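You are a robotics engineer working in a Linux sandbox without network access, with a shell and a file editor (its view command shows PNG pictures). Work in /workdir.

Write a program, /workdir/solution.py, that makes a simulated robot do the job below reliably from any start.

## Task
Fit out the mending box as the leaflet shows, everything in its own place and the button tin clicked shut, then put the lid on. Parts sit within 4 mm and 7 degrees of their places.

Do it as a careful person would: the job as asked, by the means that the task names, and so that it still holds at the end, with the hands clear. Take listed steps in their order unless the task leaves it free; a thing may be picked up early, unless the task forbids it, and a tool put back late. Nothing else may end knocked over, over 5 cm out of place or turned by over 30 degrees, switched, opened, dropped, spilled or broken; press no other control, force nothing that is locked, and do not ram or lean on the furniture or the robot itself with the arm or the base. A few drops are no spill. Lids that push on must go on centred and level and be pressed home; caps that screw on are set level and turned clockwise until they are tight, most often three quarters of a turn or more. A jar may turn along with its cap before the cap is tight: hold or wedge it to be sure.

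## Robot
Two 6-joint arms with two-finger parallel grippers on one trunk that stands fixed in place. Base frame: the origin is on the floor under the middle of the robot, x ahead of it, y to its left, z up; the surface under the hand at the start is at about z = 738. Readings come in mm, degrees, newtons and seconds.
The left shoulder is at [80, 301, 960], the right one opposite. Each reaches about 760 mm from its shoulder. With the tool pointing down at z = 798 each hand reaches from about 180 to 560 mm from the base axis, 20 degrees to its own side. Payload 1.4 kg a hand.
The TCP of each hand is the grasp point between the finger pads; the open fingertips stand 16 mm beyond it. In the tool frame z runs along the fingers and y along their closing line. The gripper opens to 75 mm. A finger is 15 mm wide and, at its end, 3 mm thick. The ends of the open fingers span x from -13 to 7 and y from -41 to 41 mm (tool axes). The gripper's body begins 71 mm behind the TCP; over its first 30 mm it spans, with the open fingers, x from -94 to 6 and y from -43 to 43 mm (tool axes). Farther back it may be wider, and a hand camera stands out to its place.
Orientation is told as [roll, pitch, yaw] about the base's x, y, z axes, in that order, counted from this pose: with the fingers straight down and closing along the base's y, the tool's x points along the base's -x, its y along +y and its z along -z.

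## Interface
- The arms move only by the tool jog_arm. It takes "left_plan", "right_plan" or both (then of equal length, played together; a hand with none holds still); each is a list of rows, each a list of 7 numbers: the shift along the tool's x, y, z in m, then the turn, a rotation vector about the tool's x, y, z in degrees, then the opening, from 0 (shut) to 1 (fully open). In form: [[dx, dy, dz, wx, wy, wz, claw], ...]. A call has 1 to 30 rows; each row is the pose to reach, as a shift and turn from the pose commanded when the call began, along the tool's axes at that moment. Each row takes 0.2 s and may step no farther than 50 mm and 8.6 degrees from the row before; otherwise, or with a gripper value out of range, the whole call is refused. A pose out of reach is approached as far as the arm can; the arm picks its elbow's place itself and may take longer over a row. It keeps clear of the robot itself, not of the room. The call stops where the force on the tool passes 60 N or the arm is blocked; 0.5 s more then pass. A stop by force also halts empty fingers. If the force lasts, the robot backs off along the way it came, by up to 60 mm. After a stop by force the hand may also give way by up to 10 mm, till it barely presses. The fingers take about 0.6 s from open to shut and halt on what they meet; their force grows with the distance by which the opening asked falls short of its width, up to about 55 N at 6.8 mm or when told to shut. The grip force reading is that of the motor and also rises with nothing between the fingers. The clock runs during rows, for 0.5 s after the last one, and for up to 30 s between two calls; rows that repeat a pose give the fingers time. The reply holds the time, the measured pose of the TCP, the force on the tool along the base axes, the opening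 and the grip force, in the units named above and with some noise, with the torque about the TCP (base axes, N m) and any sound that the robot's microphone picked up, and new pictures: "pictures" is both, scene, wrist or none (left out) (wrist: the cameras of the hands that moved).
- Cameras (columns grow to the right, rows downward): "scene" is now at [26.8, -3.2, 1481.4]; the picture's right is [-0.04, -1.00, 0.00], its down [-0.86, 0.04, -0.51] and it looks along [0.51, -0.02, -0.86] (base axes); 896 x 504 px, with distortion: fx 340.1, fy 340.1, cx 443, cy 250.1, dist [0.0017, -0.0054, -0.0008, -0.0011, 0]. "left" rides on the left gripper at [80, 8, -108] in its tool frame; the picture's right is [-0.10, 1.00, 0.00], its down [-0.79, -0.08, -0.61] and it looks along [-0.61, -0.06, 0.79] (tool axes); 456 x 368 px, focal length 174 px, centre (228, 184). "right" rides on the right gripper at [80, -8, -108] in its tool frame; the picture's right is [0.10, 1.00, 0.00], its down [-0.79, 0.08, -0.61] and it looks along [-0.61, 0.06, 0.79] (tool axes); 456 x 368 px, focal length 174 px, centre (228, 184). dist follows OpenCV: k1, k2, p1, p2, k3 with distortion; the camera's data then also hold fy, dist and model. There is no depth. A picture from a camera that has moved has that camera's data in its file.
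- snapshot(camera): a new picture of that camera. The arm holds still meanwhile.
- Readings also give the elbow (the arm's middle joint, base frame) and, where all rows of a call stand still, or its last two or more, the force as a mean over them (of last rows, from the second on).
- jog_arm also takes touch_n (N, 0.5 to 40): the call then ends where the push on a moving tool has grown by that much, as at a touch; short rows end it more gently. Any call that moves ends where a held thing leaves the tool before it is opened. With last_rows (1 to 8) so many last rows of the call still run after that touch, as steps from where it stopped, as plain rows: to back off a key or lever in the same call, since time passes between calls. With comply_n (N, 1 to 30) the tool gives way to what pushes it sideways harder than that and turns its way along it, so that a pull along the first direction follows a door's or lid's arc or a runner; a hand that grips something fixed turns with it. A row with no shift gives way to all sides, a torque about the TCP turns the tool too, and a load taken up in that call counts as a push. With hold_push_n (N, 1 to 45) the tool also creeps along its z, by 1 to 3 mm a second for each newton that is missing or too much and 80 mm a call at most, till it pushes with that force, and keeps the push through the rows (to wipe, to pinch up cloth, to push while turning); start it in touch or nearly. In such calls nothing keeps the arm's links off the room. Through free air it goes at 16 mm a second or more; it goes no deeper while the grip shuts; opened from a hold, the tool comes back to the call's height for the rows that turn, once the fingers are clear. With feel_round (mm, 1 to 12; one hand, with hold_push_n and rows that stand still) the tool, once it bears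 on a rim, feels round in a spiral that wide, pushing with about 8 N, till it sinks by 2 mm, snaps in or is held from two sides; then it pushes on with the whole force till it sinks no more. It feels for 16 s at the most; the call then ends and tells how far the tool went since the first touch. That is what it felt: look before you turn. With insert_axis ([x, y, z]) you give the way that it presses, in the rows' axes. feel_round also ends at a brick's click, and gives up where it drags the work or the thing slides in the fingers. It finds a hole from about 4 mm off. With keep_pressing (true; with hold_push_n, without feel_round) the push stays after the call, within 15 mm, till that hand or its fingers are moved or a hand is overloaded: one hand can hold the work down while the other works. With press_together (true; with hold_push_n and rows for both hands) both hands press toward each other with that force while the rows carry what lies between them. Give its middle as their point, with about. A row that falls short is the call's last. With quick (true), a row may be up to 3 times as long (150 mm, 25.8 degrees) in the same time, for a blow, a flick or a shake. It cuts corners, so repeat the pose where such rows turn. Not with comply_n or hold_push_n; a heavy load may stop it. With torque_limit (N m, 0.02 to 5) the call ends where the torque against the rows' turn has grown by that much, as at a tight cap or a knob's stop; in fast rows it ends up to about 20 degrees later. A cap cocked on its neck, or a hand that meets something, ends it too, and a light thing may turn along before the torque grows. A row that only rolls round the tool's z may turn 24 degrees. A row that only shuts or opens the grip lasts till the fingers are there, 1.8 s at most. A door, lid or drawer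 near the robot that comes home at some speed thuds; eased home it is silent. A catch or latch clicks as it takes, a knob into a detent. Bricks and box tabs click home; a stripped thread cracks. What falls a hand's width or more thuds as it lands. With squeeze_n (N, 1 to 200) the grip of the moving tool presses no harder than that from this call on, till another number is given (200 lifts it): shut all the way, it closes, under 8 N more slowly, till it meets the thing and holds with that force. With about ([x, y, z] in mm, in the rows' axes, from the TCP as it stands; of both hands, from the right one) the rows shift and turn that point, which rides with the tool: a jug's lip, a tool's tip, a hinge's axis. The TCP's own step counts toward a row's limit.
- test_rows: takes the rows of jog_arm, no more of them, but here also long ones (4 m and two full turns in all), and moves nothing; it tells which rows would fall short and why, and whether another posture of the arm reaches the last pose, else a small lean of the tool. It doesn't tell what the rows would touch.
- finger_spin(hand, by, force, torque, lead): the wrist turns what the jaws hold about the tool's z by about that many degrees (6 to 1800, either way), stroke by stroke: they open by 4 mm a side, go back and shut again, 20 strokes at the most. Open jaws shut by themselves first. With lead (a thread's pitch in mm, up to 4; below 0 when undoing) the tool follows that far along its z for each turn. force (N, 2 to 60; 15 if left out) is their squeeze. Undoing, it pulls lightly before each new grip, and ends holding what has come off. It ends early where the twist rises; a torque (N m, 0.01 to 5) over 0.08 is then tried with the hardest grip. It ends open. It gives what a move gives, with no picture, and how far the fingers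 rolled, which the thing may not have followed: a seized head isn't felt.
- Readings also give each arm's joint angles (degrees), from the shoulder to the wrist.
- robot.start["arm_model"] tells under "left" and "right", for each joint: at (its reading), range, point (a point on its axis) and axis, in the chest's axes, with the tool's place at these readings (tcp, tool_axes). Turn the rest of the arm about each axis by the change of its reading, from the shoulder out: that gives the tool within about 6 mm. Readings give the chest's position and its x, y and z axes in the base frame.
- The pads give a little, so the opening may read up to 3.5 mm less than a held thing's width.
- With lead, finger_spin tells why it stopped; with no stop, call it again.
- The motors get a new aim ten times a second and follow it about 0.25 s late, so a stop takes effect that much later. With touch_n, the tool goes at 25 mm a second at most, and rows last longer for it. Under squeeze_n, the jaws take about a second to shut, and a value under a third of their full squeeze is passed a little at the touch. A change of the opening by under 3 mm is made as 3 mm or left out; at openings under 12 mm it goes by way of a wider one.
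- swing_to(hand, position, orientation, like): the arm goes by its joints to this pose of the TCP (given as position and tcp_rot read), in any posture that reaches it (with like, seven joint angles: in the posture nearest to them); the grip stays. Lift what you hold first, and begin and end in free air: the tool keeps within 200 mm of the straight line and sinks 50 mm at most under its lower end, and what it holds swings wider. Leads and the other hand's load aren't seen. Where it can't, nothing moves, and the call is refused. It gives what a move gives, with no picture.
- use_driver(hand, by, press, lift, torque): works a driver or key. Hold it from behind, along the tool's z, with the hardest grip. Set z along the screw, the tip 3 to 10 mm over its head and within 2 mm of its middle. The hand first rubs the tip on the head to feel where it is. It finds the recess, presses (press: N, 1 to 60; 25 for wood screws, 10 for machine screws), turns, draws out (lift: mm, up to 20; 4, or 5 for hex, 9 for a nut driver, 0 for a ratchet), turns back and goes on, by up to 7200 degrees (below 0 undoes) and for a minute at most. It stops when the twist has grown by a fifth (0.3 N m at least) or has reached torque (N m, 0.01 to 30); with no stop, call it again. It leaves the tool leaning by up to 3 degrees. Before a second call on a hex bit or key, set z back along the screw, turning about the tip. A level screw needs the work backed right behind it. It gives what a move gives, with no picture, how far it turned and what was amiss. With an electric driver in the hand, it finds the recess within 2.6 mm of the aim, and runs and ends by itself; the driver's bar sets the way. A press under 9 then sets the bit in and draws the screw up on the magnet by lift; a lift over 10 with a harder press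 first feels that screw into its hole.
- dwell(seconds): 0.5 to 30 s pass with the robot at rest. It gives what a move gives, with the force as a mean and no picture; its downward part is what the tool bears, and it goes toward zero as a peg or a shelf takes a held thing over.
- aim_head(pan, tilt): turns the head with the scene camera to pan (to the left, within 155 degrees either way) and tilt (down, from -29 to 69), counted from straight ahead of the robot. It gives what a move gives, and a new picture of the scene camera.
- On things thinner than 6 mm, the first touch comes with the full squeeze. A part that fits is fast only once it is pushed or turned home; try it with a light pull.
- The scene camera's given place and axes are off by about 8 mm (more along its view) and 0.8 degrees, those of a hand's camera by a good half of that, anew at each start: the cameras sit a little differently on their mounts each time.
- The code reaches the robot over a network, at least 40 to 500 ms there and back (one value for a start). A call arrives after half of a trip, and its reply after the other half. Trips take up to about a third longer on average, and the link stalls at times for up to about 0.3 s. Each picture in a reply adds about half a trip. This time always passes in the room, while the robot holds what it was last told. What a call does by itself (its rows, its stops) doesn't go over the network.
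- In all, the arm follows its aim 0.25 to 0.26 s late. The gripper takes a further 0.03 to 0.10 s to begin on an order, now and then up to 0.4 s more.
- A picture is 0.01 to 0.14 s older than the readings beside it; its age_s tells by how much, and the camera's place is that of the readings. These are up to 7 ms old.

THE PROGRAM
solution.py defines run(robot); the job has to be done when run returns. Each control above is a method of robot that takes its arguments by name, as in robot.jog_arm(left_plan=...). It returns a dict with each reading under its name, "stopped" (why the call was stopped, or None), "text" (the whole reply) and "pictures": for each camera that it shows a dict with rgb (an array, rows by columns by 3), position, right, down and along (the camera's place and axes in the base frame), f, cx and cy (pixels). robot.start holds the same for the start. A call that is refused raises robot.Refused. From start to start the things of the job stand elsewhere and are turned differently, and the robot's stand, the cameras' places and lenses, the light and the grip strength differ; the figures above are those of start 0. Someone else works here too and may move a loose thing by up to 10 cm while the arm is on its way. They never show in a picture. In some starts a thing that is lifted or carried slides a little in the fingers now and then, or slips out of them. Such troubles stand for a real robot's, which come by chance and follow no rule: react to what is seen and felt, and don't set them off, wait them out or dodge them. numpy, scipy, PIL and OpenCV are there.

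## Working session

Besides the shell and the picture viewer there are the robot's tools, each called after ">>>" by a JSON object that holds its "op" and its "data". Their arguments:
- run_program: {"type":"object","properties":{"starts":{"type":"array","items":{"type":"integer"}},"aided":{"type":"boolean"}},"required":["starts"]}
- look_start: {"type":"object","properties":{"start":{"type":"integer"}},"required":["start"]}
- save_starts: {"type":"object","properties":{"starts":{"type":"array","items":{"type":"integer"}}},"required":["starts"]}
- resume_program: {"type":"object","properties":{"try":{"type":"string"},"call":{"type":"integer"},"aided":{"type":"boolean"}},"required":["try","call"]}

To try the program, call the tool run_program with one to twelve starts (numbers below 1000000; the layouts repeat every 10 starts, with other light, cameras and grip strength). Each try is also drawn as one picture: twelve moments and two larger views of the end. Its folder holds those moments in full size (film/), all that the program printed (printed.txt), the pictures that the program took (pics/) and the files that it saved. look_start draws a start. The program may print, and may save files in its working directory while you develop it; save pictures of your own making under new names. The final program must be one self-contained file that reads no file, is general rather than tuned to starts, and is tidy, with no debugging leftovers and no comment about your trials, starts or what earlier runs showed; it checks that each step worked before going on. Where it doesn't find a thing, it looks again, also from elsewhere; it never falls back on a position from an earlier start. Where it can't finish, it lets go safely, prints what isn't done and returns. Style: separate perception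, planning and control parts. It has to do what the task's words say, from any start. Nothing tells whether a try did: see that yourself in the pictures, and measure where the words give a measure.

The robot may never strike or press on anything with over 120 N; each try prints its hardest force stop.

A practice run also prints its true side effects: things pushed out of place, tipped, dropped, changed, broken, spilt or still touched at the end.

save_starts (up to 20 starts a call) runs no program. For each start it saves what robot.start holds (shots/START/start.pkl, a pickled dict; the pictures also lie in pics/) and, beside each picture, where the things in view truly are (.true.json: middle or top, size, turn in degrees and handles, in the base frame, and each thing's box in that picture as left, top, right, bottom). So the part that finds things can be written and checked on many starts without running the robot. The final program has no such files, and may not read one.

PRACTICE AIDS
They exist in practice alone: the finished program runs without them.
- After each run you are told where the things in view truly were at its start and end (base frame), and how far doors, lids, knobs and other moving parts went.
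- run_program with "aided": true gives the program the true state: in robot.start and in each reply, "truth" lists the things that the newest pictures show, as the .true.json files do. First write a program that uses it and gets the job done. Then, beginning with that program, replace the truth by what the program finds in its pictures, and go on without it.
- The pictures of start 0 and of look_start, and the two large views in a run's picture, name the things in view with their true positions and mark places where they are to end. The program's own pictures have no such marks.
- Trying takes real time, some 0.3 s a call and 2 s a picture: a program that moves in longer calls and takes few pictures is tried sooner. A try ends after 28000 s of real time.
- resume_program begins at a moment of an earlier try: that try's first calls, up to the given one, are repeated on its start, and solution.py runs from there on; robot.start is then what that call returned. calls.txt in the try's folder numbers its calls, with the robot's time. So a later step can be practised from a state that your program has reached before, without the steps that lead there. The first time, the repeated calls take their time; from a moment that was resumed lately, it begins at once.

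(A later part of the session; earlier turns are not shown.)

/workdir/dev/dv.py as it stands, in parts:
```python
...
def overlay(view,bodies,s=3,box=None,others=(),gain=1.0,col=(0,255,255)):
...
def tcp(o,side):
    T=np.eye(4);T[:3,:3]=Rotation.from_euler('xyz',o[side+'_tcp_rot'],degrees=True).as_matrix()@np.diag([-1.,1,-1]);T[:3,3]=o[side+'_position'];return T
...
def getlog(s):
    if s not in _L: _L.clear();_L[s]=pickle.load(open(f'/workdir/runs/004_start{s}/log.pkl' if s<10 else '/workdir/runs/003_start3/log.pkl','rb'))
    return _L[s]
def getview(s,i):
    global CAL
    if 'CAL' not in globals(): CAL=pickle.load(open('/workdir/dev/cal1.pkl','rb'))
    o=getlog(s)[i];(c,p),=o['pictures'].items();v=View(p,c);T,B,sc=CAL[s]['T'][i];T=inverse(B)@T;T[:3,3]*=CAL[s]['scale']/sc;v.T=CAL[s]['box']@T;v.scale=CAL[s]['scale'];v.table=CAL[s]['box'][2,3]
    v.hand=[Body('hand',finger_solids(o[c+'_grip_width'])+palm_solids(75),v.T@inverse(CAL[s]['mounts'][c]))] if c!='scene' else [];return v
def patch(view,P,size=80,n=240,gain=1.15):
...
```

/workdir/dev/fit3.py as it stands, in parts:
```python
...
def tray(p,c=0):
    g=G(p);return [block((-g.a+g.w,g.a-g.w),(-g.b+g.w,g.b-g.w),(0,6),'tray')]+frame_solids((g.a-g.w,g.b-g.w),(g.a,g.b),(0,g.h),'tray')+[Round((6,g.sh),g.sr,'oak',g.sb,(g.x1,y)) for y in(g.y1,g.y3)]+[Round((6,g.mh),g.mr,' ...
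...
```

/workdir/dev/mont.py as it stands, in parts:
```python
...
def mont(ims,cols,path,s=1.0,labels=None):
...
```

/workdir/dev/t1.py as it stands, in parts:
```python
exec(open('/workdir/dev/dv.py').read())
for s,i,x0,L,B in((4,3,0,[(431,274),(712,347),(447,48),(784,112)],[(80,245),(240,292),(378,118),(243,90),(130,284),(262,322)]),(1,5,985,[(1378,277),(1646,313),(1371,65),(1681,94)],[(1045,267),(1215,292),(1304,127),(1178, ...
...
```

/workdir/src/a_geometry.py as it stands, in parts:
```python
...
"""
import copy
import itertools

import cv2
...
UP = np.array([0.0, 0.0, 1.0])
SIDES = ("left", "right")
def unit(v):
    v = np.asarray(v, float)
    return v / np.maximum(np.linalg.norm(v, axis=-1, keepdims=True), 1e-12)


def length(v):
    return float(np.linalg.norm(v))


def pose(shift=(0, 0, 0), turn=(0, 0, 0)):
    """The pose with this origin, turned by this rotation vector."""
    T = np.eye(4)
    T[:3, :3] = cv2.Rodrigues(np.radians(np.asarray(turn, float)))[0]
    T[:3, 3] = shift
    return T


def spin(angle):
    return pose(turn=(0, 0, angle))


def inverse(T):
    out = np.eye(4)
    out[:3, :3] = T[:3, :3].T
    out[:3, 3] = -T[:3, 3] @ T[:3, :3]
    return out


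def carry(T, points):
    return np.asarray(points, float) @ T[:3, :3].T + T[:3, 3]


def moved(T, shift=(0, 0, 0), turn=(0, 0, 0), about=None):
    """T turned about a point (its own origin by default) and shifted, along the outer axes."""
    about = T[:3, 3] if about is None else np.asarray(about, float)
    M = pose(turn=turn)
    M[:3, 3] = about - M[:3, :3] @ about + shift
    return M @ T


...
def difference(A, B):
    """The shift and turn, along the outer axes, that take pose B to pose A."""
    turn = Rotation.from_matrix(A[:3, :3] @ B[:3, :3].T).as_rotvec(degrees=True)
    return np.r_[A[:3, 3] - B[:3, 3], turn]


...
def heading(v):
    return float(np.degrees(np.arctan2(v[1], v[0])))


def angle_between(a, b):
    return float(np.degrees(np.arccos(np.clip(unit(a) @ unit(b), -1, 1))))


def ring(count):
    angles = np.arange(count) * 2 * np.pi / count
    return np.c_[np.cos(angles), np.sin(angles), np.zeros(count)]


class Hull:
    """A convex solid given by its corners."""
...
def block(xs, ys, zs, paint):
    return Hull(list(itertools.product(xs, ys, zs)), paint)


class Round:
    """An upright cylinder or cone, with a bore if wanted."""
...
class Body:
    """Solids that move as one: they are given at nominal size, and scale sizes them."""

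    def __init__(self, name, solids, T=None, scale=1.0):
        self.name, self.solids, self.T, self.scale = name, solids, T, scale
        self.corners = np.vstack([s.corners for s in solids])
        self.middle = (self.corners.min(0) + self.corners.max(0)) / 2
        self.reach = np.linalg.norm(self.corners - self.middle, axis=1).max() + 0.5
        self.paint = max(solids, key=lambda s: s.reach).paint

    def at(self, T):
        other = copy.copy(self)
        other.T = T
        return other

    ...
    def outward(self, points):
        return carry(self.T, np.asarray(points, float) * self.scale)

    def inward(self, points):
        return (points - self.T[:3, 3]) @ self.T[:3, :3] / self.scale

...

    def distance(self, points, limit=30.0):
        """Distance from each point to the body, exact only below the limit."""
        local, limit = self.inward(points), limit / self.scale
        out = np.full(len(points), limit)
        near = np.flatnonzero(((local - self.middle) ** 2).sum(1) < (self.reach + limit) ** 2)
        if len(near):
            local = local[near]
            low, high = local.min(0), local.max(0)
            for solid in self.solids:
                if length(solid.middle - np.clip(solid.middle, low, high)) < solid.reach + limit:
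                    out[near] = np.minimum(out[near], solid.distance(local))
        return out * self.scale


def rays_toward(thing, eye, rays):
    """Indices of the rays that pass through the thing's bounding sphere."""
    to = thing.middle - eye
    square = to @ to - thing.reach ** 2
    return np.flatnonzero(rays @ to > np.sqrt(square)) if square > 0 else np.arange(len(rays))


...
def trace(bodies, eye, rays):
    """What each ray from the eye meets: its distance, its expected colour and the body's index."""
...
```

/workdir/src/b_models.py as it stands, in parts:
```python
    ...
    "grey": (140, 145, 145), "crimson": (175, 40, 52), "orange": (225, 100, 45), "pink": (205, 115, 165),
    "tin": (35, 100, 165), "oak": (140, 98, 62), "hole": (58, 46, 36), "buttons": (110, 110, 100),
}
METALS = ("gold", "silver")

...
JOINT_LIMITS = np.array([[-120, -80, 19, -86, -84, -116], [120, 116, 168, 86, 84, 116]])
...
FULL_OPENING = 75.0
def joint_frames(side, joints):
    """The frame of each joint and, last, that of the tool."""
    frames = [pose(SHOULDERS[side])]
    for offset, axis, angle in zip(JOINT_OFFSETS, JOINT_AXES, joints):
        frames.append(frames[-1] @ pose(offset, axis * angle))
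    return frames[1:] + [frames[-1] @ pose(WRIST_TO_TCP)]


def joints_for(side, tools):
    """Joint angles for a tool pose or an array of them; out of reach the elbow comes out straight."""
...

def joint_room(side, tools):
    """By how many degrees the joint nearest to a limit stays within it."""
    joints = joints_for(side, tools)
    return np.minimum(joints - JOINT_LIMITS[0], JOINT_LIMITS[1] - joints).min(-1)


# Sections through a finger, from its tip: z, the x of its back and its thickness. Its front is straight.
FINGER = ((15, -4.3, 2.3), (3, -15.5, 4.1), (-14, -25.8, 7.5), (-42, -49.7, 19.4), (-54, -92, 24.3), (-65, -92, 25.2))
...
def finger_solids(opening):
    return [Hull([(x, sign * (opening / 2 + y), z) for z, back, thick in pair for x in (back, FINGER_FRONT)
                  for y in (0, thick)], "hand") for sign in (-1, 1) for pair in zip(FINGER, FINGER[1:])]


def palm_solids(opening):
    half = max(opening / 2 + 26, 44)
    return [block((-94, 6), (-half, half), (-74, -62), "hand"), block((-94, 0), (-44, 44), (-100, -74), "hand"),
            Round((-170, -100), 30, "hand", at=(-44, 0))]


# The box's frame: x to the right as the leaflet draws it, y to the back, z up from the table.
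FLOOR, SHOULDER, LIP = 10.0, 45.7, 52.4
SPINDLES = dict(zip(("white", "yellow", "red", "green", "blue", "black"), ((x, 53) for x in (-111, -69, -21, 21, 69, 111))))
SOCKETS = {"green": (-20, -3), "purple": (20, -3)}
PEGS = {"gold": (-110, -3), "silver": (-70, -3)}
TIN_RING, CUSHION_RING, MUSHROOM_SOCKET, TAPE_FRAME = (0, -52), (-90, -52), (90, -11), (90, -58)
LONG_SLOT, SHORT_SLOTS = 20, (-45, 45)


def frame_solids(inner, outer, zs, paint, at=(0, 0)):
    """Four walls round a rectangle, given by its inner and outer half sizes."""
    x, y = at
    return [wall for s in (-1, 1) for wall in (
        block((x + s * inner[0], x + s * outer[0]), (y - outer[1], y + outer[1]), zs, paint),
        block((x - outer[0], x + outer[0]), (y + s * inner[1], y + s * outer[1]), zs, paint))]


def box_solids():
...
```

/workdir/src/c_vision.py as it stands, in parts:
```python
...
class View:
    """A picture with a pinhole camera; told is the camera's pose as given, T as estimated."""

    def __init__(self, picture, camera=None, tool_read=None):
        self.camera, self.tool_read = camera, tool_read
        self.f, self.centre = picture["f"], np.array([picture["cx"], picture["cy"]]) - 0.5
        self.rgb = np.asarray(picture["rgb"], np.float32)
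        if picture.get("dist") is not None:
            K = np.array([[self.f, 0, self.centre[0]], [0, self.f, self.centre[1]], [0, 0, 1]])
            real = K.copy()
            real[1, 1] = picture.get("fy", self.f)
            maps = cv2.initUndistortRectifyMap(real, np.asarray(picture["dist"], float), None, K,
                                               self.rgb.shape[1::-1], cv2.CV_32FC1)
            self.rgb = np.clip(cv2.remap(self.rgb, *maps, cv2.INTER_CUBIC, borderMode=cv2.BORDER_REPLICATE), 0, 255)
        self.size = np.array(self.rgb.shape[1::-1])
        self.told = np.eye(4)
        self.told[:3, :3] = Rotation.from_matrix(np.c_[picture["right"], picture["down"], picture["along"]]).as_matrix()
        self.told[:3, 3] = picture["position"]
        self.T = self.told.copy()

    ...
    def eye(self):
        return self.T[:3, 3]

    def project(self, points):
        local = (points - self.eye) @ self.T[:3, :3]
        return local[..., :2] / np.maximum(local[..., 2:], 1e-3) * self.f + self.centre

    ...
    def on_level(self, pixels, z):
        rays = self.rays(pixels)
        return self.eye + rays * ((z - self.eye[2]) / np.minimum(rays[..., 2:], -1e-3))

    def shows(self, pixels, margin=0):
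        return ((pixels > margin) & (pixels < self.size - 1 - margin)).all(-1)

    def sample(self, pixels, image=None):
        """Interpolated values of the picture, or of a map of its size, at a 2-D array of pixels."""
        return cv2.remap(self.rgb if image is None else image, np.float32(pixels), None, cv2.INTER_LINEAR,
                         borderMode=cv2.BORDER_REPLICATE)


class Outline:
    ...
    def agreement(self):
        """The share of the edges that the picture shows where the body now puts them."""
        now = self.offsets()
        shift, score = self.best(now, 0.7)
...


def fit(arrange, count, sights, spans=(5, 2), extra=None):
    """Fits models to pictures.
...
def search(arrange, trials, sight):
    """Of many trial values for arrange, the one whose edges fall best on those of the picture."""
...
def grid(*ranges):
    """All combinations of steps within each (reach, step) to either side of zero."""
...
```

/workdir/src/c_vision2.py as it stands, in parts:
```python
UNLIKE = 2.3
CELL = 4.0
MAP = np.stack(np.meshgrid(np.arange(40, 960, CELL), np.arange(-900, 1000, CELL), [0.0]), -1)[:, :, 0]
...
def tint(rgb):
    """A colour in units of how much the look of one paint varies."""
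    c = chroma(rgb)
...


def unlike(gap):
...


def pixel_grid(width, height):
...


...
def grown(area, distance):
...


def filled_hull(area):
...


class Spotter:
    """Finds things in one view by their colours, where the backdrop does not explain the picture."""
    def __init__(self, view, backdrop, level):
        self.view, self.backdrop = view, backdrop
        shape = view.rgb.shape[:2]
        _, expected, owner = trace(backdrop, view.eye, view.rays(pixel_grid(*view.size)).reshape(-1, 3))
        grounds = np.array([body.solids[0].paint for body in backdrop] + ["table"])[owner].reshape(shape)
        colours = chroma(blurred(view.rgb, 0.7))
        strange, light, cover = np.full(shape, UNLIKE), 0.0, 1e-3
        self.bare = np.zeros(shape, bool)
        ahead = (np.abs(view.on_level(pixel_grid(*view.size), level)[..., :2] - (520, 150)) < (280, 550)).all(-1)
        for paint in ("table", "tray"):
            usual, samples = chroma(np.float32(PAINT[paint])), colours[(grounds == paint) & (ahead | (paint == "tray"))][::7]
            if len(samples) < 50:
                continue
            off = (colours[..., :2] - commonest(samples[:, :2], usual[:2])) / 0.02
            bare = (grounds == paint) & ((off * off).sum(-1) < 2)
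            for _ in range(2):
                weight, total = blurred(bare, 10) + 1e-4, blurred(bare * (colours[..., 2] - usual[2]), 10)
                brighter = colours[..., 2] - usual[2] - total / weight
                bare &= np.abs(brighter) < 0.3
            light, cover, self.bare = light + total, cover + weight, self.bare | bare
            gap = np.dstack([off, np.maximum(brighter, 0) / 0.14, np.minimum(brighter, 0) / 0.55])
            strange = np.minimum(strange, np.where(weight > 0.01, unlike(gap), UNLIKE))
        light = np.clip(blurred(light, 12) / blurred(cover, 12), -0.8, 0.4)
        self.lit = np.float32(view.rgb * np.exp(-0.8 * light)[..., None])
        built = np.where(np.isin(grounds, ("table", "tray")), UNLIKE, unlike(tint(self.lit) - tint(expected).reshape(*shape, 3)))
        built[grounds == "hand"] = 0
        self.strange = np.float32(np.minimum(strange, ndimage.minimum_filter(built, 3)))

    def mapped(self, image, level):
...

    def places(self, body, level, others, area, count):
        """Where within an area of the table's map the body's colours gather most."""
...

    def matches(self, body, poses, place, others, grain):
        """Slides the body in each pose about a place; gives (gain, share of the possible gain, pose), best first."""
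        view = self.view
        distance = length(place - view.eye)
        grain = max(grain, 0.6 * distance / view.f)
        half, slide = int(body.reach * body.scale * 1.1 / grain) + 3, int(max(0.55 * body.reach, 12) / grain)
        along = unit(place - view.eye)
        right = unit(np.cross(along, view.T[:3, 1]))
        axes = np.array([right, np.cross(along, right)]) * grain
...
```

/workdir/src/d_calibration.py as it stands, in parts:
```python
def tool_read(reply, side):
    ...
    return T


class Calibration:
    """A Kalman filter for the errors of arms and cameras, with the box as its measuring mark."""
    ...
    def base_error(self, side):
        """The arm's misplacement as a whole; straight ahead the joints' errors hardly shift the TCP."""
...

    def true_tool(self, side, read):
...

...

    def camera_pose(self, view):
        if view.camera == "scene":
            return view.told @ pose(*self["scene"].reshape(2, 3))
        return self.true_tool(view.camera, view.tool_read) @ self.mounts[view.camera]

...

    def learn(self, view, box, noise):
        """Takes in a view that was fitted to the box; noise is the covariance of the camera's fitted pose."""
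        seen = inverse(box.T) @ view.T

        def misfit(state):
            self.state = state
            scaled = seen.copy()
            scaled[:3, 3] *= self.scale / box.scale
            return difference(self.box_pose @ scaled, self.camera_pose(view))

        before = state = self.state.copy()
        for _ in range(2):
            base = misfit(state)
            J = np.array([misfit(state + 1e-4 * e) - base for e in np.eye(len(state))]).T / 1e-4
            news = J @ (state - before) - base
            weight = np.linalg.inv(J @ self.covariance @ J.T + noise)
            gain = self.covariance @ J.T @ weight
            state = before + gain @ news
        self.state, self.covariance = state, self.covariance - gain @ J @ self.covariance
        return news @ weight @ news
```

```bash
cd /workdir && python - <<'E'
p='src/a_geometry.py';t=open(p).read()
t=t.replace('''    def __init__(self, name, solids, T=None, scale=1.0):
        self.name, self.solids, self.T, self.scale = name, solids, T, scale
''','''    def __init__(self, name, solids, T=None, scale=1.0, paint=None):
        self.name, self.solids, self.T, self.scale, self.paint = name, solids, T, scale, paint or solids[0].paint
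''').replace('''        self.paint = max(solids, key=lambda s: s.reach).paint
''','''        self.bounds = np.array([(s.corners.min(0), s.corners.max(0)) for s in solids])
''')
a=t.index('    def distance(self, points, limit=30.0)');b=t.index('def rays_toward')
t=t[:a]+'''    def distance(self, points, limit):
        """Distance from each point to the body, or the limit if that is less."""
        out, corners = np.full(len(points), limit / self.scale), self.outward(self.corners)
        near = within(points, corners.min(0) - limit, corners.max(0) + limit)
        if len(near):
            local = np.asfortranarray(self.inward(points[near]))
            for solid, (low, high) in zip(self.solids, self.bounds):
                some = within(local, low - limit, high + limit)
                if len(some):
                    out[near[some]] = np.minimum(out[near[some]], solid.distance(local[some]))
        return out * self.scale


def within(points, low, high):
    """Indices of the points between two corners."""
    some = np.flatnonzero((points[:, 0] > low[0]) & (points[:, 0] < high[0]) & (points[:, 2] < high[2]))
    y = points[some, 1]
    return some[(y > low[1]) & (y < high[1]) & (points[some, 2] > low[2])]


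'''+t[b:]
open(p,'w').write(t)
p='src/b_models.py';t=open(p).read()
t=t.replace('''"buttons": (110, 110, 100),
''','''"buttons": (110, 110, 100),
    "cap": (225, 225, 215), "paper": (215, 215, 208), "basket": (165, 160, 148), "cloth": (180, 80, 30),
''')
a=t.index('def joint_room');b=t.index('# Sections through')
t=t[:a]+t[b:]
t+='''

def lid_solids():
    return (frame_solids((128.8, 78), (145, 95), (37, 40.2), "walnut") + frame_solids((140, 90), (145, 95), (0, 37), "walnut")
            + [block((-128.8, 128.8), (-10.4, 10.4), (37, 40.2), "walnut"), block((-35, 35), (-6.7, 6.7), (40.2, 64), "beech")])


def divider_solids(half, notches, notched, whole):
    """A divider that is notched between two heights and whole between two others."""
    ends = np.reshape([-half, *(x + side for x in notches for side in (-3, 3)), half], (-1, 2))
    return [block((-half, half), (-2.1, 2.1), whole, "ply")] + [block(xs, (-2.1, 2.1), notched, "ply") for xs in ends]


def tray_solids(half):
    inner = np.subtract(half, 3)
    return [block(*np.outer(inner, (-1, 1)), (0, TRAY_FLOOR), "tray")] + frame_solids(inner, half, (0, 11.5), "tray")


def notions_tray_solids():
    stands = [Round((TRAY_FLOOR, 17.4), radius, "oak", radius - 2.4, (-36.6, y)) for y, radius in ((97.5, 12.2), (30, 13.2), (-37.4, 12.2))]
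    return tray_solids((159, 139)) + stands + [Round((TRAY_FLOOR, 34.5), 5.5, "beech", at=(-113, y)) for y in (30, -104.7)]


def basket_solids():
    tub = [(x * a, y * b, z) for a, b, z in ((175, 115, 0), (190, 128, 112)) for x in (-1, 1) for y in (-1, 1)]
    return [Hull(tub, "basket"), Hull([ring(12)[k] * (165, 85, 0) + UP * z for k in range(12) for z in (112, 114)], "cloth"),
            *frame_solids((186, 124), (194, 132), (112, 118), "paper")]


def leaflet_solids():
    return [Hull([(x + thick, y, z) for x, z in ((0, 0), (160, 277)) for y in (-225, 225) for thick in (0, 4)], "paper")]


def lathe(profile, paint):
    return [Round((low[0], high[0]), (low[1], high[1]), paint) for low, high in zip(profile, profile[1:])]


def dome(z, radius, height, paint):
    return lathe([(z + height * np.sin(a), radius * np.cos(a)) for a in np.radians((-35, -12, 12, 35, 58, 80))], paint)


class Thing(Body):
    """A body that stands on the table.

    rests are the tilts about its x at which it stays put, the usual one first. It looks the same in
    so many turns about its z, and upside down if it is reversible.
    """

    def __init__(self, name, solids, scale=1.0, paint=None, rests=(0,), turns=1, reversible=False):
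        super().__init__(name, solids, None, scale, paint)
        self.rests, self.turns, self.reversible = [pose(turn=(tilt, 0, 0)) for tilt in rests], turns, reversible
        flips = [moved(np.eye(4), turn=(angle, 0, 0), about=self.middle * scale) for angle in (0, 180)[:1 + reversible]]
        self.symmetries = np.array([flip @ spin(360 * k / turns) for flip in flips for k in range(turns)])
        self.grain = float(np.clip(np.ptp(self.corners, axis=0).min() / 10, self.reach / 55, 10).clip(1.3))
        self.certainty = 0.0

    def standing(self, T, place):
        """The pose, turned like T, in which it stands on a place."""
        body = self.at(T)
        return moved(T, np.subtract(place, [*body.centre[:2], body.foot]))

    def likest(self, T, other):
        """Of the poses that look like T, the one turned most like another."""
        poses = T @ self.symmetries
        return poses[np.einsum("nij,ij->n", poses[:, :3, :3], other[:3, :3]).argmax()]

    def ways_to_rest(self, step):
        """Its different resting orientations, at most so many degrees apart."""
        ways = []
        for rest, angle in itertools.product(self.rests, np.linspace(0, 360, 4 * int(np.ceil(90 / step)), endpoint=False)):
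            T = spin(angle) @ rest
            if not ways or np.einsum("nij,mij->nm", (T @ self.symmetries)[:, :3, :3], np.array(ways)[:, :3, :3]).max() < 1 + 2 * np.cos(np.radians(step / 2)):
                ways.append(T)
        return ways


class Part(Thing):
    """A thing that belongs in the box.

    seat is its pose in the box and mouth the height above that at which it enters its holder.
    Each pinch is a point to grip it at, the direction in which the fingers close and its width there.
    """

    def __init__(self, name, solids, scale, seat, mouth, pinches, squeeze=22, **looks):
        super().__init__(name, solids, scale, **looks)
        self.seat, self.mouth, self.squeeze = moved(seat, seat[:3, 3] * (scale - 1)), mouth * scale, squeeze
        self.pinches = [(np.multiply(point, scale), np.array(closing, float), width * scale) for point, closing, width in pinches]
        self.seated = False


def round_part(name, solids, scale, place, mouth, heights, width, level=FLOOR, **more):
    pinches = [((0, 0, height), (0, 1, 0), width) for height in heights]
    return Part(name, solids, scale, pose((*place, level)), mouth, pinches, turns=ROUND, **more)


def divider(name, solids, scale, seat, offsets, turns):
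    pinches = [((x, 0, 30), (0, 1, 0), 4) for x in offsets]
    return Part(name, solids, scale, seat, LIP - FLOOR, pinches, squeeze=35, turns=turns)


def reel(colour, scale):
    solids = [Round((2.5, 49.5), 12.4, colour), Round((0, 2.5), 13, "beech", 3.3), Round((49.5, 52), 13, "beech", 3.3),
              Round((0.3, 51.7), 3.3, "hole")]
    return round_part(colour + " reel", solids, scale, SPINDLES[colour], 35, (43, 34, 26), 26, rests=(0, 90), reversible=True)


def needle_case(colour, scale):
    solids = [Round((0, 45.6), 7.6, colour)] + lathe([(45.6, 8.2), (59.2, 8.2), (63, 6.3)], "cap")
    return round_part(colour + " needle case", solids, scale, SOCKETS[colour], 17, (50, 40, 30), 16, rests=(0, 90))


def thimble(metal, scale):
    solids = [Round((0, 2), 9.6, metal, 6.8), Round((0.3, 2), 6.8, "hole")] + lathe([(2, 9.3), (20.4, 8.2), (22, 6.9)], metal)
    return round_part(metal + " thimble", solids, scale, PEGS[metal], 20, (10, 13), 18.5, level=38, rests=(0, 94, 180), squeeze=16)


def tape_measure(scale):
    rim = carry(spin(7.5), ring(24))
    rim *= 25.5 / (np.abs(rim) ** 3.5).sum(1, keepdims=True) ** (1 / 3.5)
    solids = [Hull(np.vstack([rim - UP * 9.1, rim + UP * 9.1]), "pink"), Round((-9.3, 9.3), 11.1, "cap")]
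    pinches = [((0, 11, 0), (0, 0, 1), 18), ((0, 4, 0), (1, 0, 0), 50), ((0, 0, 2), (1, 0, 0), 50)]
    return Part("tape measure", solids, scale, pose((*TAPE_FRAME, FLOOR + 25.2), (90, 0, 0)), 11.5, pinches,
                rests=(90, 0), turns=4, reversible=True, squeeze=18)


def leaflet_steps(scale):
    """The parts, step by step as the leaflet has them put in."""
    tin = [Round((0, 44.2), 22.4, "tin", 19.5), Round((1, 45.7), 19.5, "buttons")]
    cushion = dome(27.6, 26.1, 26, "crimson") + [Round((0, 18), 24.7, "oak")]
    mushroom = dome(47.5, 21.5, 16.8, "orange") + [Round((0, 40), 9, "oak")]
    return [
        [divider("long divider", divider_solids(134.3, SHORT_SLOTS, (21, 42), (0, 21)), scale,
                 pose((0, LONG_SLOT, FLOOR)), (0, 22, 70, 100), 2)],
        [divider(f"short divider {k + 1}", divider_solids(84.3, [LONG_SLOT], (0, 21), (21, 42)), scale,
                 pose((x, 0, FLOOR), (0, 0, 90)), (-8, -35, 46, -60, 62), 1) for k, x in enumerate(SHORT_SLOTS)],
        [reel(colour, scale) for colour in SPINDLES],
        [needle_case(colour, scale) for colour in SOCKETS] + [thimble(metal, scale) for metal in PEGS],
        [round_part("button tin", tin, scale, TIN_RING, 8, (34, 38), 44.5, rests=(0, 90), squeeze=16),
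         round_part("pin cushion", cushion, scale, CUSHION_RING, 8, (27, 30), 52, rests=(0, 90), squeeze=16)],
        [round_part("tin lid", lathe([(0, 24.8), (12, 24.8)], "silver"), scale, TIN_RING, 11, (6.5, 8.5), 49.5,
                    level=FLOOR + 35, squeeze=16)],
        [round_part("darning mushroom", mushroom, scale, MUSHROOM_SOCKET, 19.5, (47,), 42, rests=(0, 75)), tape_measure(scale)],
        [Part("box lid", lid_solids(), scale, pose((0, 0, SHOULDER)), LIP - SHOULDER,
              [((x, 0, 53), (0, 1, 0), 13) for x in (0, 12, 22)], squeeze=55, turns=2)],
    ]


PLATFORM = Body("platform", [block((-300, 152), (-400, 400), (840, 894), "hand")], np.eye(4))
'''
t=t.replace('LONG_SLOT, SHORT_SLOTS = 20, (-45, 45)\n','LONG_SLOT, SHORT_SLOTS = 20, (-45, 45)\nTRAY_FLOOR = 6.0\nROUND = 48\n')
open(p,'w').write(t)

p='src/c_vision2.py';t=open(p).read()
a=t.index('    def matches(self')
t=t[:a].rstrip()+'''


class Patch:
    """A small square of a view around a place, in which poses of a thing are compared with the picture."""

    def __init__(self, spotter, thing, place, others, leeway):
        self.view, self.thing, self.place = view, _, _ = spotter.view, thing, place
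        distance, along = length(place - view.eye), unit(place - view.eye)
        self.grain = max(thing.grain, 0.6 * distance / view.f)
        self.width, self.slide = 2 * int(thing.reach * thing.scale * 1.1 / self.grain) + 7, int(leeway / self.grain)
        right = unit(np.cross(along, view.T[:3, 1]))
        self.axes = np.array([right, np.cross(along, right)]) * self.grain
        size = self.width + 2 * self.slide
        points = place + (pixel_grid(size, size) - size // 2) @ self.axes
        pixels, rays = view.project(points), unit(points - view.eye)
        self.seen = tint(view.sample(pixels, spotter.lit))
        depth, colour, owner = (a.reshape(size, size, *a.shape[1:]) for a in trace(others + spotter.backdrop, view.eye, rays.reshape(-1, 3)))
        explained = np.where((owner >= 0) & (owner < len(others)), 0.7 * unlike(self.seen - tint(colour)), UNLIKE)
        self.strange = np.minimum(view.sample(pixels, spotter.strange), ndimage.minimum_filter(explained, 3))
        self.open = (depth > distance - 0.6 * thing.reach) & view.shows(pixels)
        self.rays = rays[self.slide:size - self.slide, self.slide:size - self.slide].reshape(-1, 3)
        self.gains = {}

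    def gain(self, key, colour):
        """How much better than the backdrop this colour explains each pixel, for each slide."""
        if key not in self.gains:
            gain = np.float32((self.strange - 0.3 - unlike(self.seen - tint(colour))) * self.open)
            self.gains[key] = np.lib.stride_tricks.sliding_window_view(gain, (2 * self.slide + 1,) * 2)
        return self.gains[key]

    def centred(self, T, point):
        """The pose shifted on its level until the thing's middle is seen at a point."""
        middle = self.thing.at(T).centre
        return moved(T, self.view.on_level(self.view.project(point), middle[2]) - middle) if self.slide else T

    def match(self, T):
        """Slides the thing to where it explains most; gives the area explained, the area in view and the pose."""
        T = self.centred(T, self.place)
        _, colour, owner = trace([self.thing.at(T)], self.view.eye, self.rays)
        gap, nearest = ndimage.distance_transform_edt(owner.reshape(-1, self.width) < 0, return_indices=True)
        rows, columns = np.nonzero(gap <= 3)
        colour = colour.reshape(-1, self.width, 3)[tuple(nearest[:, rows, columns])]
        keys, firsts, groups = np.unique(np.round(np.log(colour) * 5) @ [1, 64, 4096], return_index=True, return_inverse=True)
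        inside, beside, total = gap[rows, columns] == 0, gap[rows, columns] > 1, np.zeros((2 * self.slide + 1,) * 2)
        for group, (key, first) in enumerate(zip(keys, firsts)):
            gain, own, rim = self.gain(key, colour[first]), inside & (groups == group), beside & (groups == group)
            total += gain[rows[own], columns[own]].sum(0) - 0.8 * np.maximum(gain[rows[rim], columns[rim]], 0).sum(0)
        down, across = np.unravel_index(total.argmax(), total.shape)
        in_view = self.open[rows[inside] + down, columns[inside] + across].sum()
        T = self.centred(T, self.place + (np.array([across, down]) - self.slide) @ self.axes)
        return total.max() / (UNLIKE - 0.3) * self.grain ** 2, in_view * self.grain ** 2, T
'''
open(p,'w').write(t)

p='src/d_calibration.py';t=open(p).read()
t=t.replace('''    def camera_pose(self, view):''','''    def room(self, side, tools):
        """How far tool poses lie within the arm's range: in degrees of a joint, or in mm of its stretch."""
        joints = joints_for(side, inverse(self.base_error(side)) @ tools) - self[side, "joints"]
        rooms = np.minimum(joints - JOINT_LIMITS[0], JOINT_LIMITS[1] - joints)
        rooms[..., 2] = np.minimum(rooms[..., 2], 515.6 - 516.2 * np.cos(np.radians(joints[..., 2] - 13.8) / 2))
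        return rooms.min(-1)

    def camera_pose(self, view):''')
t=t.replace('''    def learn(self, view, box, noise):
        """Takes in a view that was fitted to the box; noise is the covariance of the camera's fitted pose."""''','''    def fix_frame(self):
        """From now on the box's present pose and size count as true, so that things found stay where they are."""
        slots = np.r_[self.slots["box"], self.slots["scale"]]
        tied = self.covariance[slots]
        self.covariance = self.covariance - tied.T @ np.linalg.solve(tied[:, slots] * (1 + 1e-6), tied)

    def mount_camera(self, side, views):
        """Finds how a camera sits on its hand from the open fingers, which stay sharp in the mean of its views."""
        view, given = copy.copy(views[0]), self.mounts[side]
        view.rgb = np.mean([v.rgb for v in views], 0)
        sight = view, Body("fingers", finger_solids(FULL_OPENING), np.eye(4)), [Body("palm", palm_solids(FULL_OPENING), np.eye(4))]

        def arrange(x):
            view.T = moved(given, x[:3] * 3, x[3:] * 0.3)

        search(arrange, grid(*[(3, 0.33)] * 3, *[(0, 1)] * 3), sight)
        given = view.T
        fit(arrange, 6, lambda: [sight], (6, 4, 2))
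        self.mounts[side] = view.T

    def learn(self, view, box, noise, limit=np.inf):
        """Takes in a view that was fitted to the box, unless it is more surprising than the limit.

        noise is the covariance of the camera's fitted pose. Returns the surprise, which is about 6 as a rule.
        """''')
t=t.replace('''        self.state, self.covariance = state, self.covariance - gain @ J @ self.covariance
        return news @ weight @ news''','''        self.state, surprise = before, news @ weight @ news
        if surprise < limit:
            self.state, self.covariance = state, self.covariance - gain @ J @ self.covariance
            self.covariance = (self.covariance + self.covariance.T) / 2
        return surprise''')
open(p,'w').write(t)
p='src/c_vision.py';t=open(p).read()
t=t.replace('''    def __init__(self, picture, camera=None, tool_read=None):
        self.camera, self.tool_read = camera, tool_read
''','''    def __init__(self, picture, camera=None, reply=None):
        self.camera, self.reply, self.hands, self.spotter = camera, reply, [], None
''')
open(p,'w').write(t)
p='src/d_calibration.py';t=open(p).read()
t=t.replace("self.true_tool(view.camera, view.tool_read)","self.true_tool(view.camera, tool_read(view.reply, view.camera))")
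open(p,'w').write(t)
E
cat > src/e_world.py <<'E'


USUAL_TABLE = 740.0
LARGE = 150
DOUBTFUL, SURE = 0.08, 0.25


class World:
    """What is known about the things on the table, and how pictures add to it."""

    def __init__(self, start):
        self.calibration = Calibration(start)
        self.box = Thing("box", box_solids())
        self.table, self.top = USUAL_TABLE, np.zeros(MAP.shape[:2], bool)
        self.trays, self.furniture, self.steps, self.parts = [], [], [], []

    def fixed(self):
        return [thing for thing in (self.box, PLATFORM, *self.trays, *self.furniture) if thing.T is not None]

    def known(self, but=None):
        return [part for part in self.parts if part.T is not None and (but is None or part.name != but.name)]

    def ground(self, point):
        """The height of what lies under a point."""
        for holder in self.trays + [self.box] * bool(self.parts):
            if (np.abs(holder.inward(point)[:2]) < holder.bounds[0, 1, :2]).all():
                return self.table + holder.bounds[0, 1, 2] * holder.scale
        return self.table

    def seat(self, part):
        return self.box.T @ part.seat

    def view(self, reply, camera):
        return self.place_camera(View(reply["pictures"][camera], camera, reply))

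    def place_camera(self, view):
        """Gives the view the camera pose and the hands that the readings imply."""
        view.T, view.spotter, view.hands = self.calibration.camera_pose(view), None, []
        for side in SIDES:
            tool = self.calibration.true_tool(side, tool_read(view.reply, side))
            view.hands.append(hand_body(round(view.reply[side + "_grip_width"])).at(tool))
            view.hands += limb_bodies(side, tool) if side != view.camera else []
        return view

    def spotter(self, view, thing):
        backdrop = [body for body in self.fixed() + self.known() if body.reach > LARGE and body.name != thing.name] + view.hands
        if view.spotter is None or view.spotter.backdrop != backdrop:
            view.spotter = Spotter(view, backdrop, self.table)
        return view.spotter

    def neighbours(self, thing):
        return [part for part in self.known(thing) if part.reach <= LARGE]

    # ---- poses of single things

    def fitted(self, thing, T, views, resting):
        """The pose near T at which the thing's edges fall on those in the views, of which the last counts as true."""
        body, views = thing.at(T), [copy.copy(view) for view in views]
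        centre, cameras = body.centre, [view.T for view in views]
        slide = max(2 * thing.grain, 3.5)
        turn = min(np.degrees(1.5 * slide / thing.reach), 12)
        spreads = np.array([slide, slide, 0.9, 0.3, 0.3, turn] if resting else [slide, slide, 5, 10, 10, 10])

        def arrange(x):
            body.T = moved(T, *(x[:6] * spreads).reshape(2, 3), centre)
            for view, camera, shift in zip(views, cameras, x[6:].reshape(-1, 3)):
                view.T = moved(camera, shift)

        scenery = self.fixed() + self.known(thing)
        spans = (7, 5, 3, 2) if thing.reach > 80 else (3, 2) if views[-1].camera == "scene" else (6, 3, 2)
        outlines = fit(arrange, 3 + 3 * len(views), lambda: [(view, body, scenery + view.hands) for view in views], spans)[2]
        body.agreement = sum(o.agreement() * len(o) for o in outlines) / (sum(map(len, outlines)) + 4)
        return body

    def rated(self, body, views):
        """Notes on a fitted body how much of the pictures it explains, and how certain that makes it."""
        areas = [Patch(self.spotter(view, body), body, body.centre, self.neighbours(body), 0).match(body.T)[:2]
                 for view in views if view.shows(view.project(body.centre))]
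        explained, in_view = np.sum(areas + [(0, 0)], 0)
        body.merit = explained * (body.agreement + 0.15)
        body.certainty = body.merit / (in_view + 0.15 * body.reach ** 2)
        return body

    def rested(self, thing, T, view):
        """The nearest resting pose, at the same place in the view, and how many mm it differs from T."""
        ups = np.array([(rest @ thing.symmetries)[:, 2, :3] for rest in thing.rests]).reshape(-1, 3) @ T[:3, :3].T
        up, centre = ups[ups[:, 2].argmax()], thing.at(T).centre
        T = moved(T, turn=unit(np.cross(up, UP)) * angle_between(up, UP), about=centre)
        drop, ray = self.ground(centre) - thing.at(T).foot, unit(centre - view.eye)
        shift = np.r_[ray[:2] * drop * ray[2] / max(ray[2] ** 2, 0.3), drop]
        return moved(T, shift), np.hypot(drop, np.radians(angle_between(up, UP)) * min(thing.reach, 40))

    def refined(self, thing, T, views):
        """The thing fitted and rated near T: at rest on the ground, unless the pictures show that it leans or lies higher."""
        level, off = self.rested(thing, T, views[-1])
        best = self.rated(self.fitted(thing, level, views, True), views)
        if off > 3 or len(views) > 1:
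            free = self.rated(self.fitted(thing, T if off > 3 else best.T, views, False), views)
            if self.rested(thing, free.T, views[-1])[1] > 3 and free.merit > best.merit + (0 if off > 3 else 0.1) * abs(best.merit):
                return free
        return best

    def spotted(self, thing, views, area):
        """The best match for the thing within an area of the table, as seen in the last view; None if there is none."""
        spotter, others, matches = self.spotter(views[-1], thing), self.neighbours(thing), []
        ways = thing.ways_to_rest(np.degrees(3 * thing.grain / thing.reach))
        middle = np.mean([thing.at(rest).centre[2] - thing.at(rest).foot for rest in thing.rests])
        for place in spotter.places(thing, self.table + middle + 3, others, area, 5 if thing.reach < LARGE else 3):
            patch = Patch(spotter, thing, place, others, max(0.55 * thing.reach, 12))
            foot = [*place[:2], self.ground(place) if isinstance(thing, Part) else self.table]
            found = sorted((patch.match(thing.standing(way, foot)) for way in ways), key=lambda match: -match[0])
            matches += [match for k, match in enumerate(found[:12]) if all(
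                length(difference(thing.likest(match[2], better[2]), better[2])[3:]) > 40 for better in found[:k])]
        matches.sort(key=lambda match: -match[0])
        bodies = [self.refined(thing, T, views) for gain, _, T in matches[:5] if gain > max(0.45 * matches[0][0], 0)]
        return max(bodies, key=lambda body: body.merit, default=None)

    # ---- the box as the measuring mark

    def register(self, view, swing=0.0, limit=40):
        """Fits the camera of a view to the box and learns from that; swing is how far its aim may be off."""
        self.place_camera(view)
        box, expected = self.box.at(self.box.T), view.T
        own = view.hands[0 if view.camera == "left" else -1] if view.camera in SIDES else None

        def sight():
            hands = [body.at(view.T @ inverse(expected) @ body.T) if body is own else body for body in view.hands]
            return view, box, self.known() + self.trays + hands

        def aim(x):
            view.T = moved(expected, turn=x, about=own.outward((-44, 0, -100)) if own else None)

        def arrange(x):
            view.T = moved(guess, *(x * spreads).reshape(2, 3))

        if swing:
            search(aim, grid(*[(swing, swing / 10)] * 3), sight())
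        guess, spreads = view.T, np.repeat((10.0, 3.0) if swing else (4.0, 1.0), 3)
        _, covariance, outlines = fit(arrange, 6, lambda: [sight()], (8, 6, 4, 2) if swing else (6, 3, 2))
        view.agreement = outlines[0].agreement() * len(outlines[0]) / (len(outlines[0]) + 30) if outlines else 0.0
        noise = 0.6 * covariance * np.outer(spreads, spreads) + np.diag(np.repeat((0.05, 0.01), 3)) ** 2
        view.surprise = self.calibration.learn(view, box, noise, limit) if view.agreement > 0.35 else np.inf
        view.hands = sight()[2][-len(view.hands):]
        if view.surprise >= limit:
            self.place_camera(view)
            return False
        view.in_box = inverse(box.T) @ view.T
        self.move_box(self.calibration.box_pose)
        view.T = self.box.T @ view.in_box
        return True

    def move_box(self, T):
        for part in self.known():
            if part.seated:
                part.T = T @ inverse(self.box.T) @ part.T
        self.calibration.state[:4] = [*T[:3, 3], heading(T[:3, 0])]
        self.box.T, self.box.scale, self.table = self.calibration.box_pose, self.calibration.scale, T[2, 3]

    # ---- the table as a whole

    def find_top(self, views):
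        """Maps the table's top from views of the head's camera."""
        bare = np.any([self.spotter(view, self.box).mapped(view.spotter.bare, self.table) for view in views], 0)
        labels, _ = ndimage.label(grown(grown(bare, -14), 14))
        sizes = np.bincount(labels.ravel()) * (np.arange(labels.max() + 1) > 0)
        self.top = filled_hull(sizes[labels] > 0.12 * sizes.max()) if sizes.any() else self.top

    def best_of(self, thing, views, area):
        """Looks for a large thing in each view; notes and returns whether it was found."""
        bodies = [self.spotted(thing, [view], area) for view in views]
        best = max(filter(None, bodies), key=lambda body: body.merit, default=None)
        if best:
            thing.T, thing.certainty = best.T, best.certainty
        return best is not None

    def find_box(self, views):
        self.find_top(views)
        found = self.box.at(None)
        if not self.best_of(found, views, grown(self.top, -60)):
            return False
        self.move_box(moved(found.T, UP * (self.table - found.T[2, 3])))
        return sum(self.register(view, 2, np.inf) for view in views) > 0

    def find_furniture(self, views):
        self.furniture = []
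        for thing in Thing("leaflet", leaflet_solids()), Thing("basket", basket_solids(), paint="cloth", turns=2):
            if self.best_of(thing, views, self.top):
                self.furniture.append(thing)

    def find_trays(self, views):
        """The tray with the stands is known by its shape, any other by having the same colour."""
        self.trays, tray = [], Thing("notions tray", notions_tray_solids(), self.box.scale)
        tray.grain = 8.0
        if not self.best_of(tray, views, grown(self.top, -60)):
            return
        self.trays = [tray]
        fittings = Thing(tray.name, tray.solids[5:], tray.scale)
        tray.T = max((tray.T, tray.T @ spin(180)), key=lambda T: self.fitted(fittings, T, views, True).agreement)
        tray.T = self.fitted(tray, tray.T, views, True).T
        alike = np.any([self.spotter(view, self.box).mapped(view.spotter.like_tray, self.table + TRAY_FLOOR) for view in views], 0)
        alike &= grown(self.top, -10) & ~grown(footprints([tray, self.box, *self.furniture]), 15)
        labels, count = ndimage.label(grown(grown(alike, -5), 30))
        if count:
            cells = MAP[alike & (labels == np.bincount(labels.ravel())[1:].argmax() + 1)]
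            middle, size, angle = cv2.minAreaRect(np.float32(cells[:, :2]))
            if min(size) > 150:
                self.trays.append(Body("tray", tray_solids(np.add(size, 8) / 2), pose((*middle, self.table), UP * angle)))

    def in_view(self, part, view):
        """The share of the part that the view shows."""
        points = part.outward(part.middle + 0.7 * (part.corners[::max(len(part.corners) // 25, 1)] - part.middle))
        depth = trace(self.fixed() + self.known(part) + view.hands, view.eye, unit(points - view.eye))[0]
        return np.mean((depth > np.linalg.norm(points - view.eye, axis=1) - 5) & view.shows(view.project(points), 5))

    def search_for(self, parts, views, area=None):
        """Looks for parts in the last view, the plainest first, and keeps each match that is better than what was known."""
        for part in sorted(parts, key=lambda part: -part.reach + 12 * (part.paint in ("black", "white", "silver"))):
            best = self.spotted(part, views, grown(self.top, 12 if part.reach < 80 else -20) if area is None else area)
            if best and best.certainty > max(part.certainty, DOUBTFUL):
                part.T, part.certainty = best.T, best.certainty


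def footprints(bodies):
    """The cells of the table's map that the bodies cover."""
    covered = np.zeros(MAP.shape[:2], np.uint8)
    for body in bodies:
        cells = (body.outward(body.corners) - MAP[0, 0])[:, :2] / CELL
        cv2.fillConvexPoly(covered, cv2.convexHull(np.int32(cells.round())), 1)
    return covered > 0
E
python - <<'E'
p='/workdir/src/b_models.py';t=open(p).read()
t=t.replace('''# The box's frame:''','''@functools.lru_cache(maxsize=None)
def hand_body(opening):
    return Body("hand", finger_solids(opening) + palm_solids(opening))


LIMBS = [Body("limb", [Round((-30, size + 30), radius, "hand")]) for size, radius in ((264, 45), (252, 42), (74, 38))]


def limb_bodies(side, tool):
    """The upper arm, forearm and wrist for a pose of the tool."""
    frames = joint_frames(side, joints_for(side, tool))
    return [limb.at(T) for limb, T in zip(LIMBS, (frames[1], frames[2] @ pose(turn=(0, -13.8, 0)), frames[3]))]


# The box's frame:''')
open(p,'w').write(t)
p='/workdir/src/a_geometry.py';t=open(p).read()
t=t.replace("import copy\n","import copy\nimport functools\n");open(p,'w').write(t)
p='/workdir/src/c_vision2.py';t=open(p).read()
t=t.replace("        self.bare = np.zeros(shape, bool)\n","        self.bare = self.like_tray = np.zeros(shape, bool)\n")
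t=t.replace('''            light, cover, self.bare =''','''            self.like_tray = ((off * off).sum(-1) < 2) & ~self.bare
            light, cover, self.bare =''')
open(p,'w').write(t)
p='/workdir/dev/dv.py';t=open(p).read()
t+='''
def oldworld(s):
    "World on the exploration logs, cameras from cal1"
    v=getview(s,5);w=World(getlog(s)[0]);w.calibration.state[4]=v.scale;w.move_box(CAL[s]['box'])
    def V(i):
        v=getview(s,i);v.reply=getlog(s)[i];v.hands=v.hand+[b for c in SIDES if c!=v.camera for b in limb_bodies(c,tcp(v.reply,c))+[hand_body(75).at(tcp(v.reply,c))]];return v
    return w,V
def tname(n): return {'box lid':'mending box lid','box':'mending box'}.get(n,n.replace(' reel',' thread reel').rstrip(' 12'))
def terr(p,L):
    E=[(length((p.centre-t['centre'])),t) for t in L if t['name']==tname(p.name)]
    return min(E,key=lambda e:e[0]) if E else (-1,None)
def short(n): return ''.join(x[:3].capitalize() for x in n.replace('needle ','').split())
'''
open(p,'w').write(t)
E
cat > dev/det2.py <<'E'
exec(open('/workdir/dev/dv.py').read())
ims=[]
for s in map(int,sys.argv[1]):
    w,V=oldworld(s);S=[V(3),V(4)];t=[time.time()]
    w.find_top(S);w.find_furniture(S[:1]);t.append(time.time())
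    w.steps=leaflet_steps(w.box.scale);w.parts=sum(w.steps,[]);w.best_of(w.parts[-1],S[1:],grown(w.top,-60));w.find_trays(S);w.find_top(S);t.append(time.time())
    w.search_for(w.parts[:3]+w.parts[-1:],S[1:]);w.search_for([p for p in w.parts if p.certainty<SURE],S[:1]);t.append(time.time())
    L=getlog(s)[5]['truth']
    print(s,np.diff(t).round(),' '.join(f"{short(p.name)}:{p.certainty*100:.0f}"+('-' if p.T is None else f"!ERR{terr(p,L)[0]:.0f}" if terr(p,L)[0]>7 else '') for p in w.parts+w.furniture+w.trays[:1]),flush=True)
    pickle.dump(w,open(f'dev/w{s}.pkl','wb'))
    v=V(5);e=v.project(MAP[w.top&~grown(w.top,-5)]+UP*v.table);e=np.int32(e[v.shows(e)]);v.rgb[e[:,1],e[:,0]]=(255,0,255)
    c=v.project(w.box.centre);ims.append(overlay(v,w.fixed()+w.known(),2.6,(c[0]-300,c[1]-110,c[0]+240,c[1]+80),gain=1.2))
mont(ims,1,f'v/a{sys.argv[1][0]}.png')
E
python dev/det2.py 01234 & python dev/det2.py 56789; wait
```

```text
0 [ 2.  5. 16.] LonDiv:31 ShoDiv1:17!ERR1015 ShoDiv2:41 WhiRee:41!ERR9 YelRee:49 RedRee:51 GreRee:44 BluRee:43 BlaRee:41 GreCas:0- PurCas:29!ERR9 GolThi:30 SilThi:19!ERR443 ButTin:25 PinCus:29 TinLid:76 DarMus:47 TapMea:59 BoxLid:51 Lea:17 Bas:6 NotTra:39
5 [ 2.  4. 20.] LonDiv:14!ERR502 ShoDiv1:21!ERR1026 ShoDiv2:12!ERR1038 WhiRee:24!ERR261 YelRee:44 RedRee:44 GreRee:39 BluRee:31 BlaRee:38 GreCas:33 PurCas:33 GolThi:39 SilThi:10!ERR404 ButTin:11 PinCus:36 TinLid:9 DarMus:66 TapMea:45 BoxLid:33 Lea:10 Bas:7 NotTra:11
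1 [ 2.  5. 20.] LonDiv:9!ERR443 ShoDiv1:20!ERR308 ShoDiv2:0- WhiRee:24!ERR280 YelRee:51 RedRee:53 GreRee:38 BluRee:19 BlaRee:36 GreCas:55 PurCas:31 GolThi:39 SilThi:41 ButTin:13 PinCus:46 TinLid:26 DarMus:61 TapMea:37 BoxLid:57 Lea:13 Bas:12 NotTra:29
6 [ 2.  5. 17.] LonDiv:13!ERR501 ShoDiv1:14!ERR1016 ShoDiv2:9!ERR494 WhiRee:18!ERR227 YelRee:37 RedRee:56 GreRee:38 BluRee:39 BlaRee:23 GreCas:42 PurCas:17 GolThi:9!ERR608 SilThi:27!ERR25 ButTin:10 PinCus:51 TinLid:14 DarMus:73 TapMea:43 BoxLid:46 Lea:11 Bas:12 NotTra:28
7 [ 2.  4. 13.] LonDiv:13!ERR449 ShoDiv1:21!ERR445 ShoDiv2:19!ERR1021 WhiRee:25!ERR241 YelRee:51 RedRee:0- GreRee:35 BluRee:28 BlaRee:14!ERR150 GreCas:41 PurCas:48 GolThi:23 SilThi:15!ERR328 ButTin:13 PinCus:41 TinLid:16 DarMus:64 TapMea:39 BoxLid:47 Lea:5 Bas:15 NotTra:33
2 [ 2.  4. 17.] LonDiv:9!ERR539 ShoDiv1:9!ERR511 ShoDiv2:0- WhiRee:19!ERR214 YelRee:49 RedRee:57 GreRee:47 BluRee:49 BlaRee:35 GreCas:46 PurCas:41 GolThi:26 SilThi:24 ButTin:24 PinCus:41 TinLid:14 DarMus:60 TapMea:61 BoxLid:36 Lea:14 Bas:11 NotTra:44
3 [ 2.  3. 14.] LonDiv:32 ShoDiv1:13!ERR406 ShoDiv2:26 WhiRee:17!ERR199 YelRee:54 RedRee:55 GreRee:46 BluRee:42 BlaRee:44 GreCas:55 PurCas:61 GolThi:16 SilThi:19!ERR438 ButTin:20 PinCus:42 TinLid:71 DarMus:61 TapMea:57 BoxLid:39!ERR7 Lea:13 Bas:8 NotTra:31
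8 [ 2.  4. 18.] LonDiv:11!ERR1071 ShoDiv1:33!ERR58 ShoDiv2:8!ERR531 WhiRee:20!ERR208 YelRee:42 RedRee:26 GreRee:37 BluRee:26 BlaRee:36 GreCas:56 PurCas:41 GolThi:30 SilThi:18!ERR283 ButTin:16 PinCus:35 TinLid:66 DarMus:0- TapMea:29 BoxLid:47 Lea:12 Bas:8 NotTra:19
9 [ 2.  4. 15.] LonDiv:8!ERR554 ShoDiv1:9!ERR444 ShoDiv2:31!ERR8 WhiRee:33!ERR222 YelRee:45 RedRee:57 GreRee:33 BluRee:35 BlaRee:0- GreCas:37 PurCas:28 GolThi:33 SilThi:25 ButTin:17 PinCus:30 TinLid:0- DarMus:52 TapMea:40 BoxLid:34!ERR8 Lea:10 Bas:11 NotTra:24
4 [ 2.  4. 19.] LonDiv:10!ERR266 ShoDiv1:14!ERR535 ShoDiv2:9!ERR507 WhiRee:20!ERR422 YelRee:42 RedRee:49 GreRee:50 BluRee:40 BlaRee:26 GreCas:51 PurCas:0- GolThi:12!ERR212 SilThi:27!ERR686 ButTin:11 PinCus:40 TinLid:13 DarMus:9 TapMea:0- BoxLid:44!ERR7 Lea:19 Bas:17 NotTra:37
```

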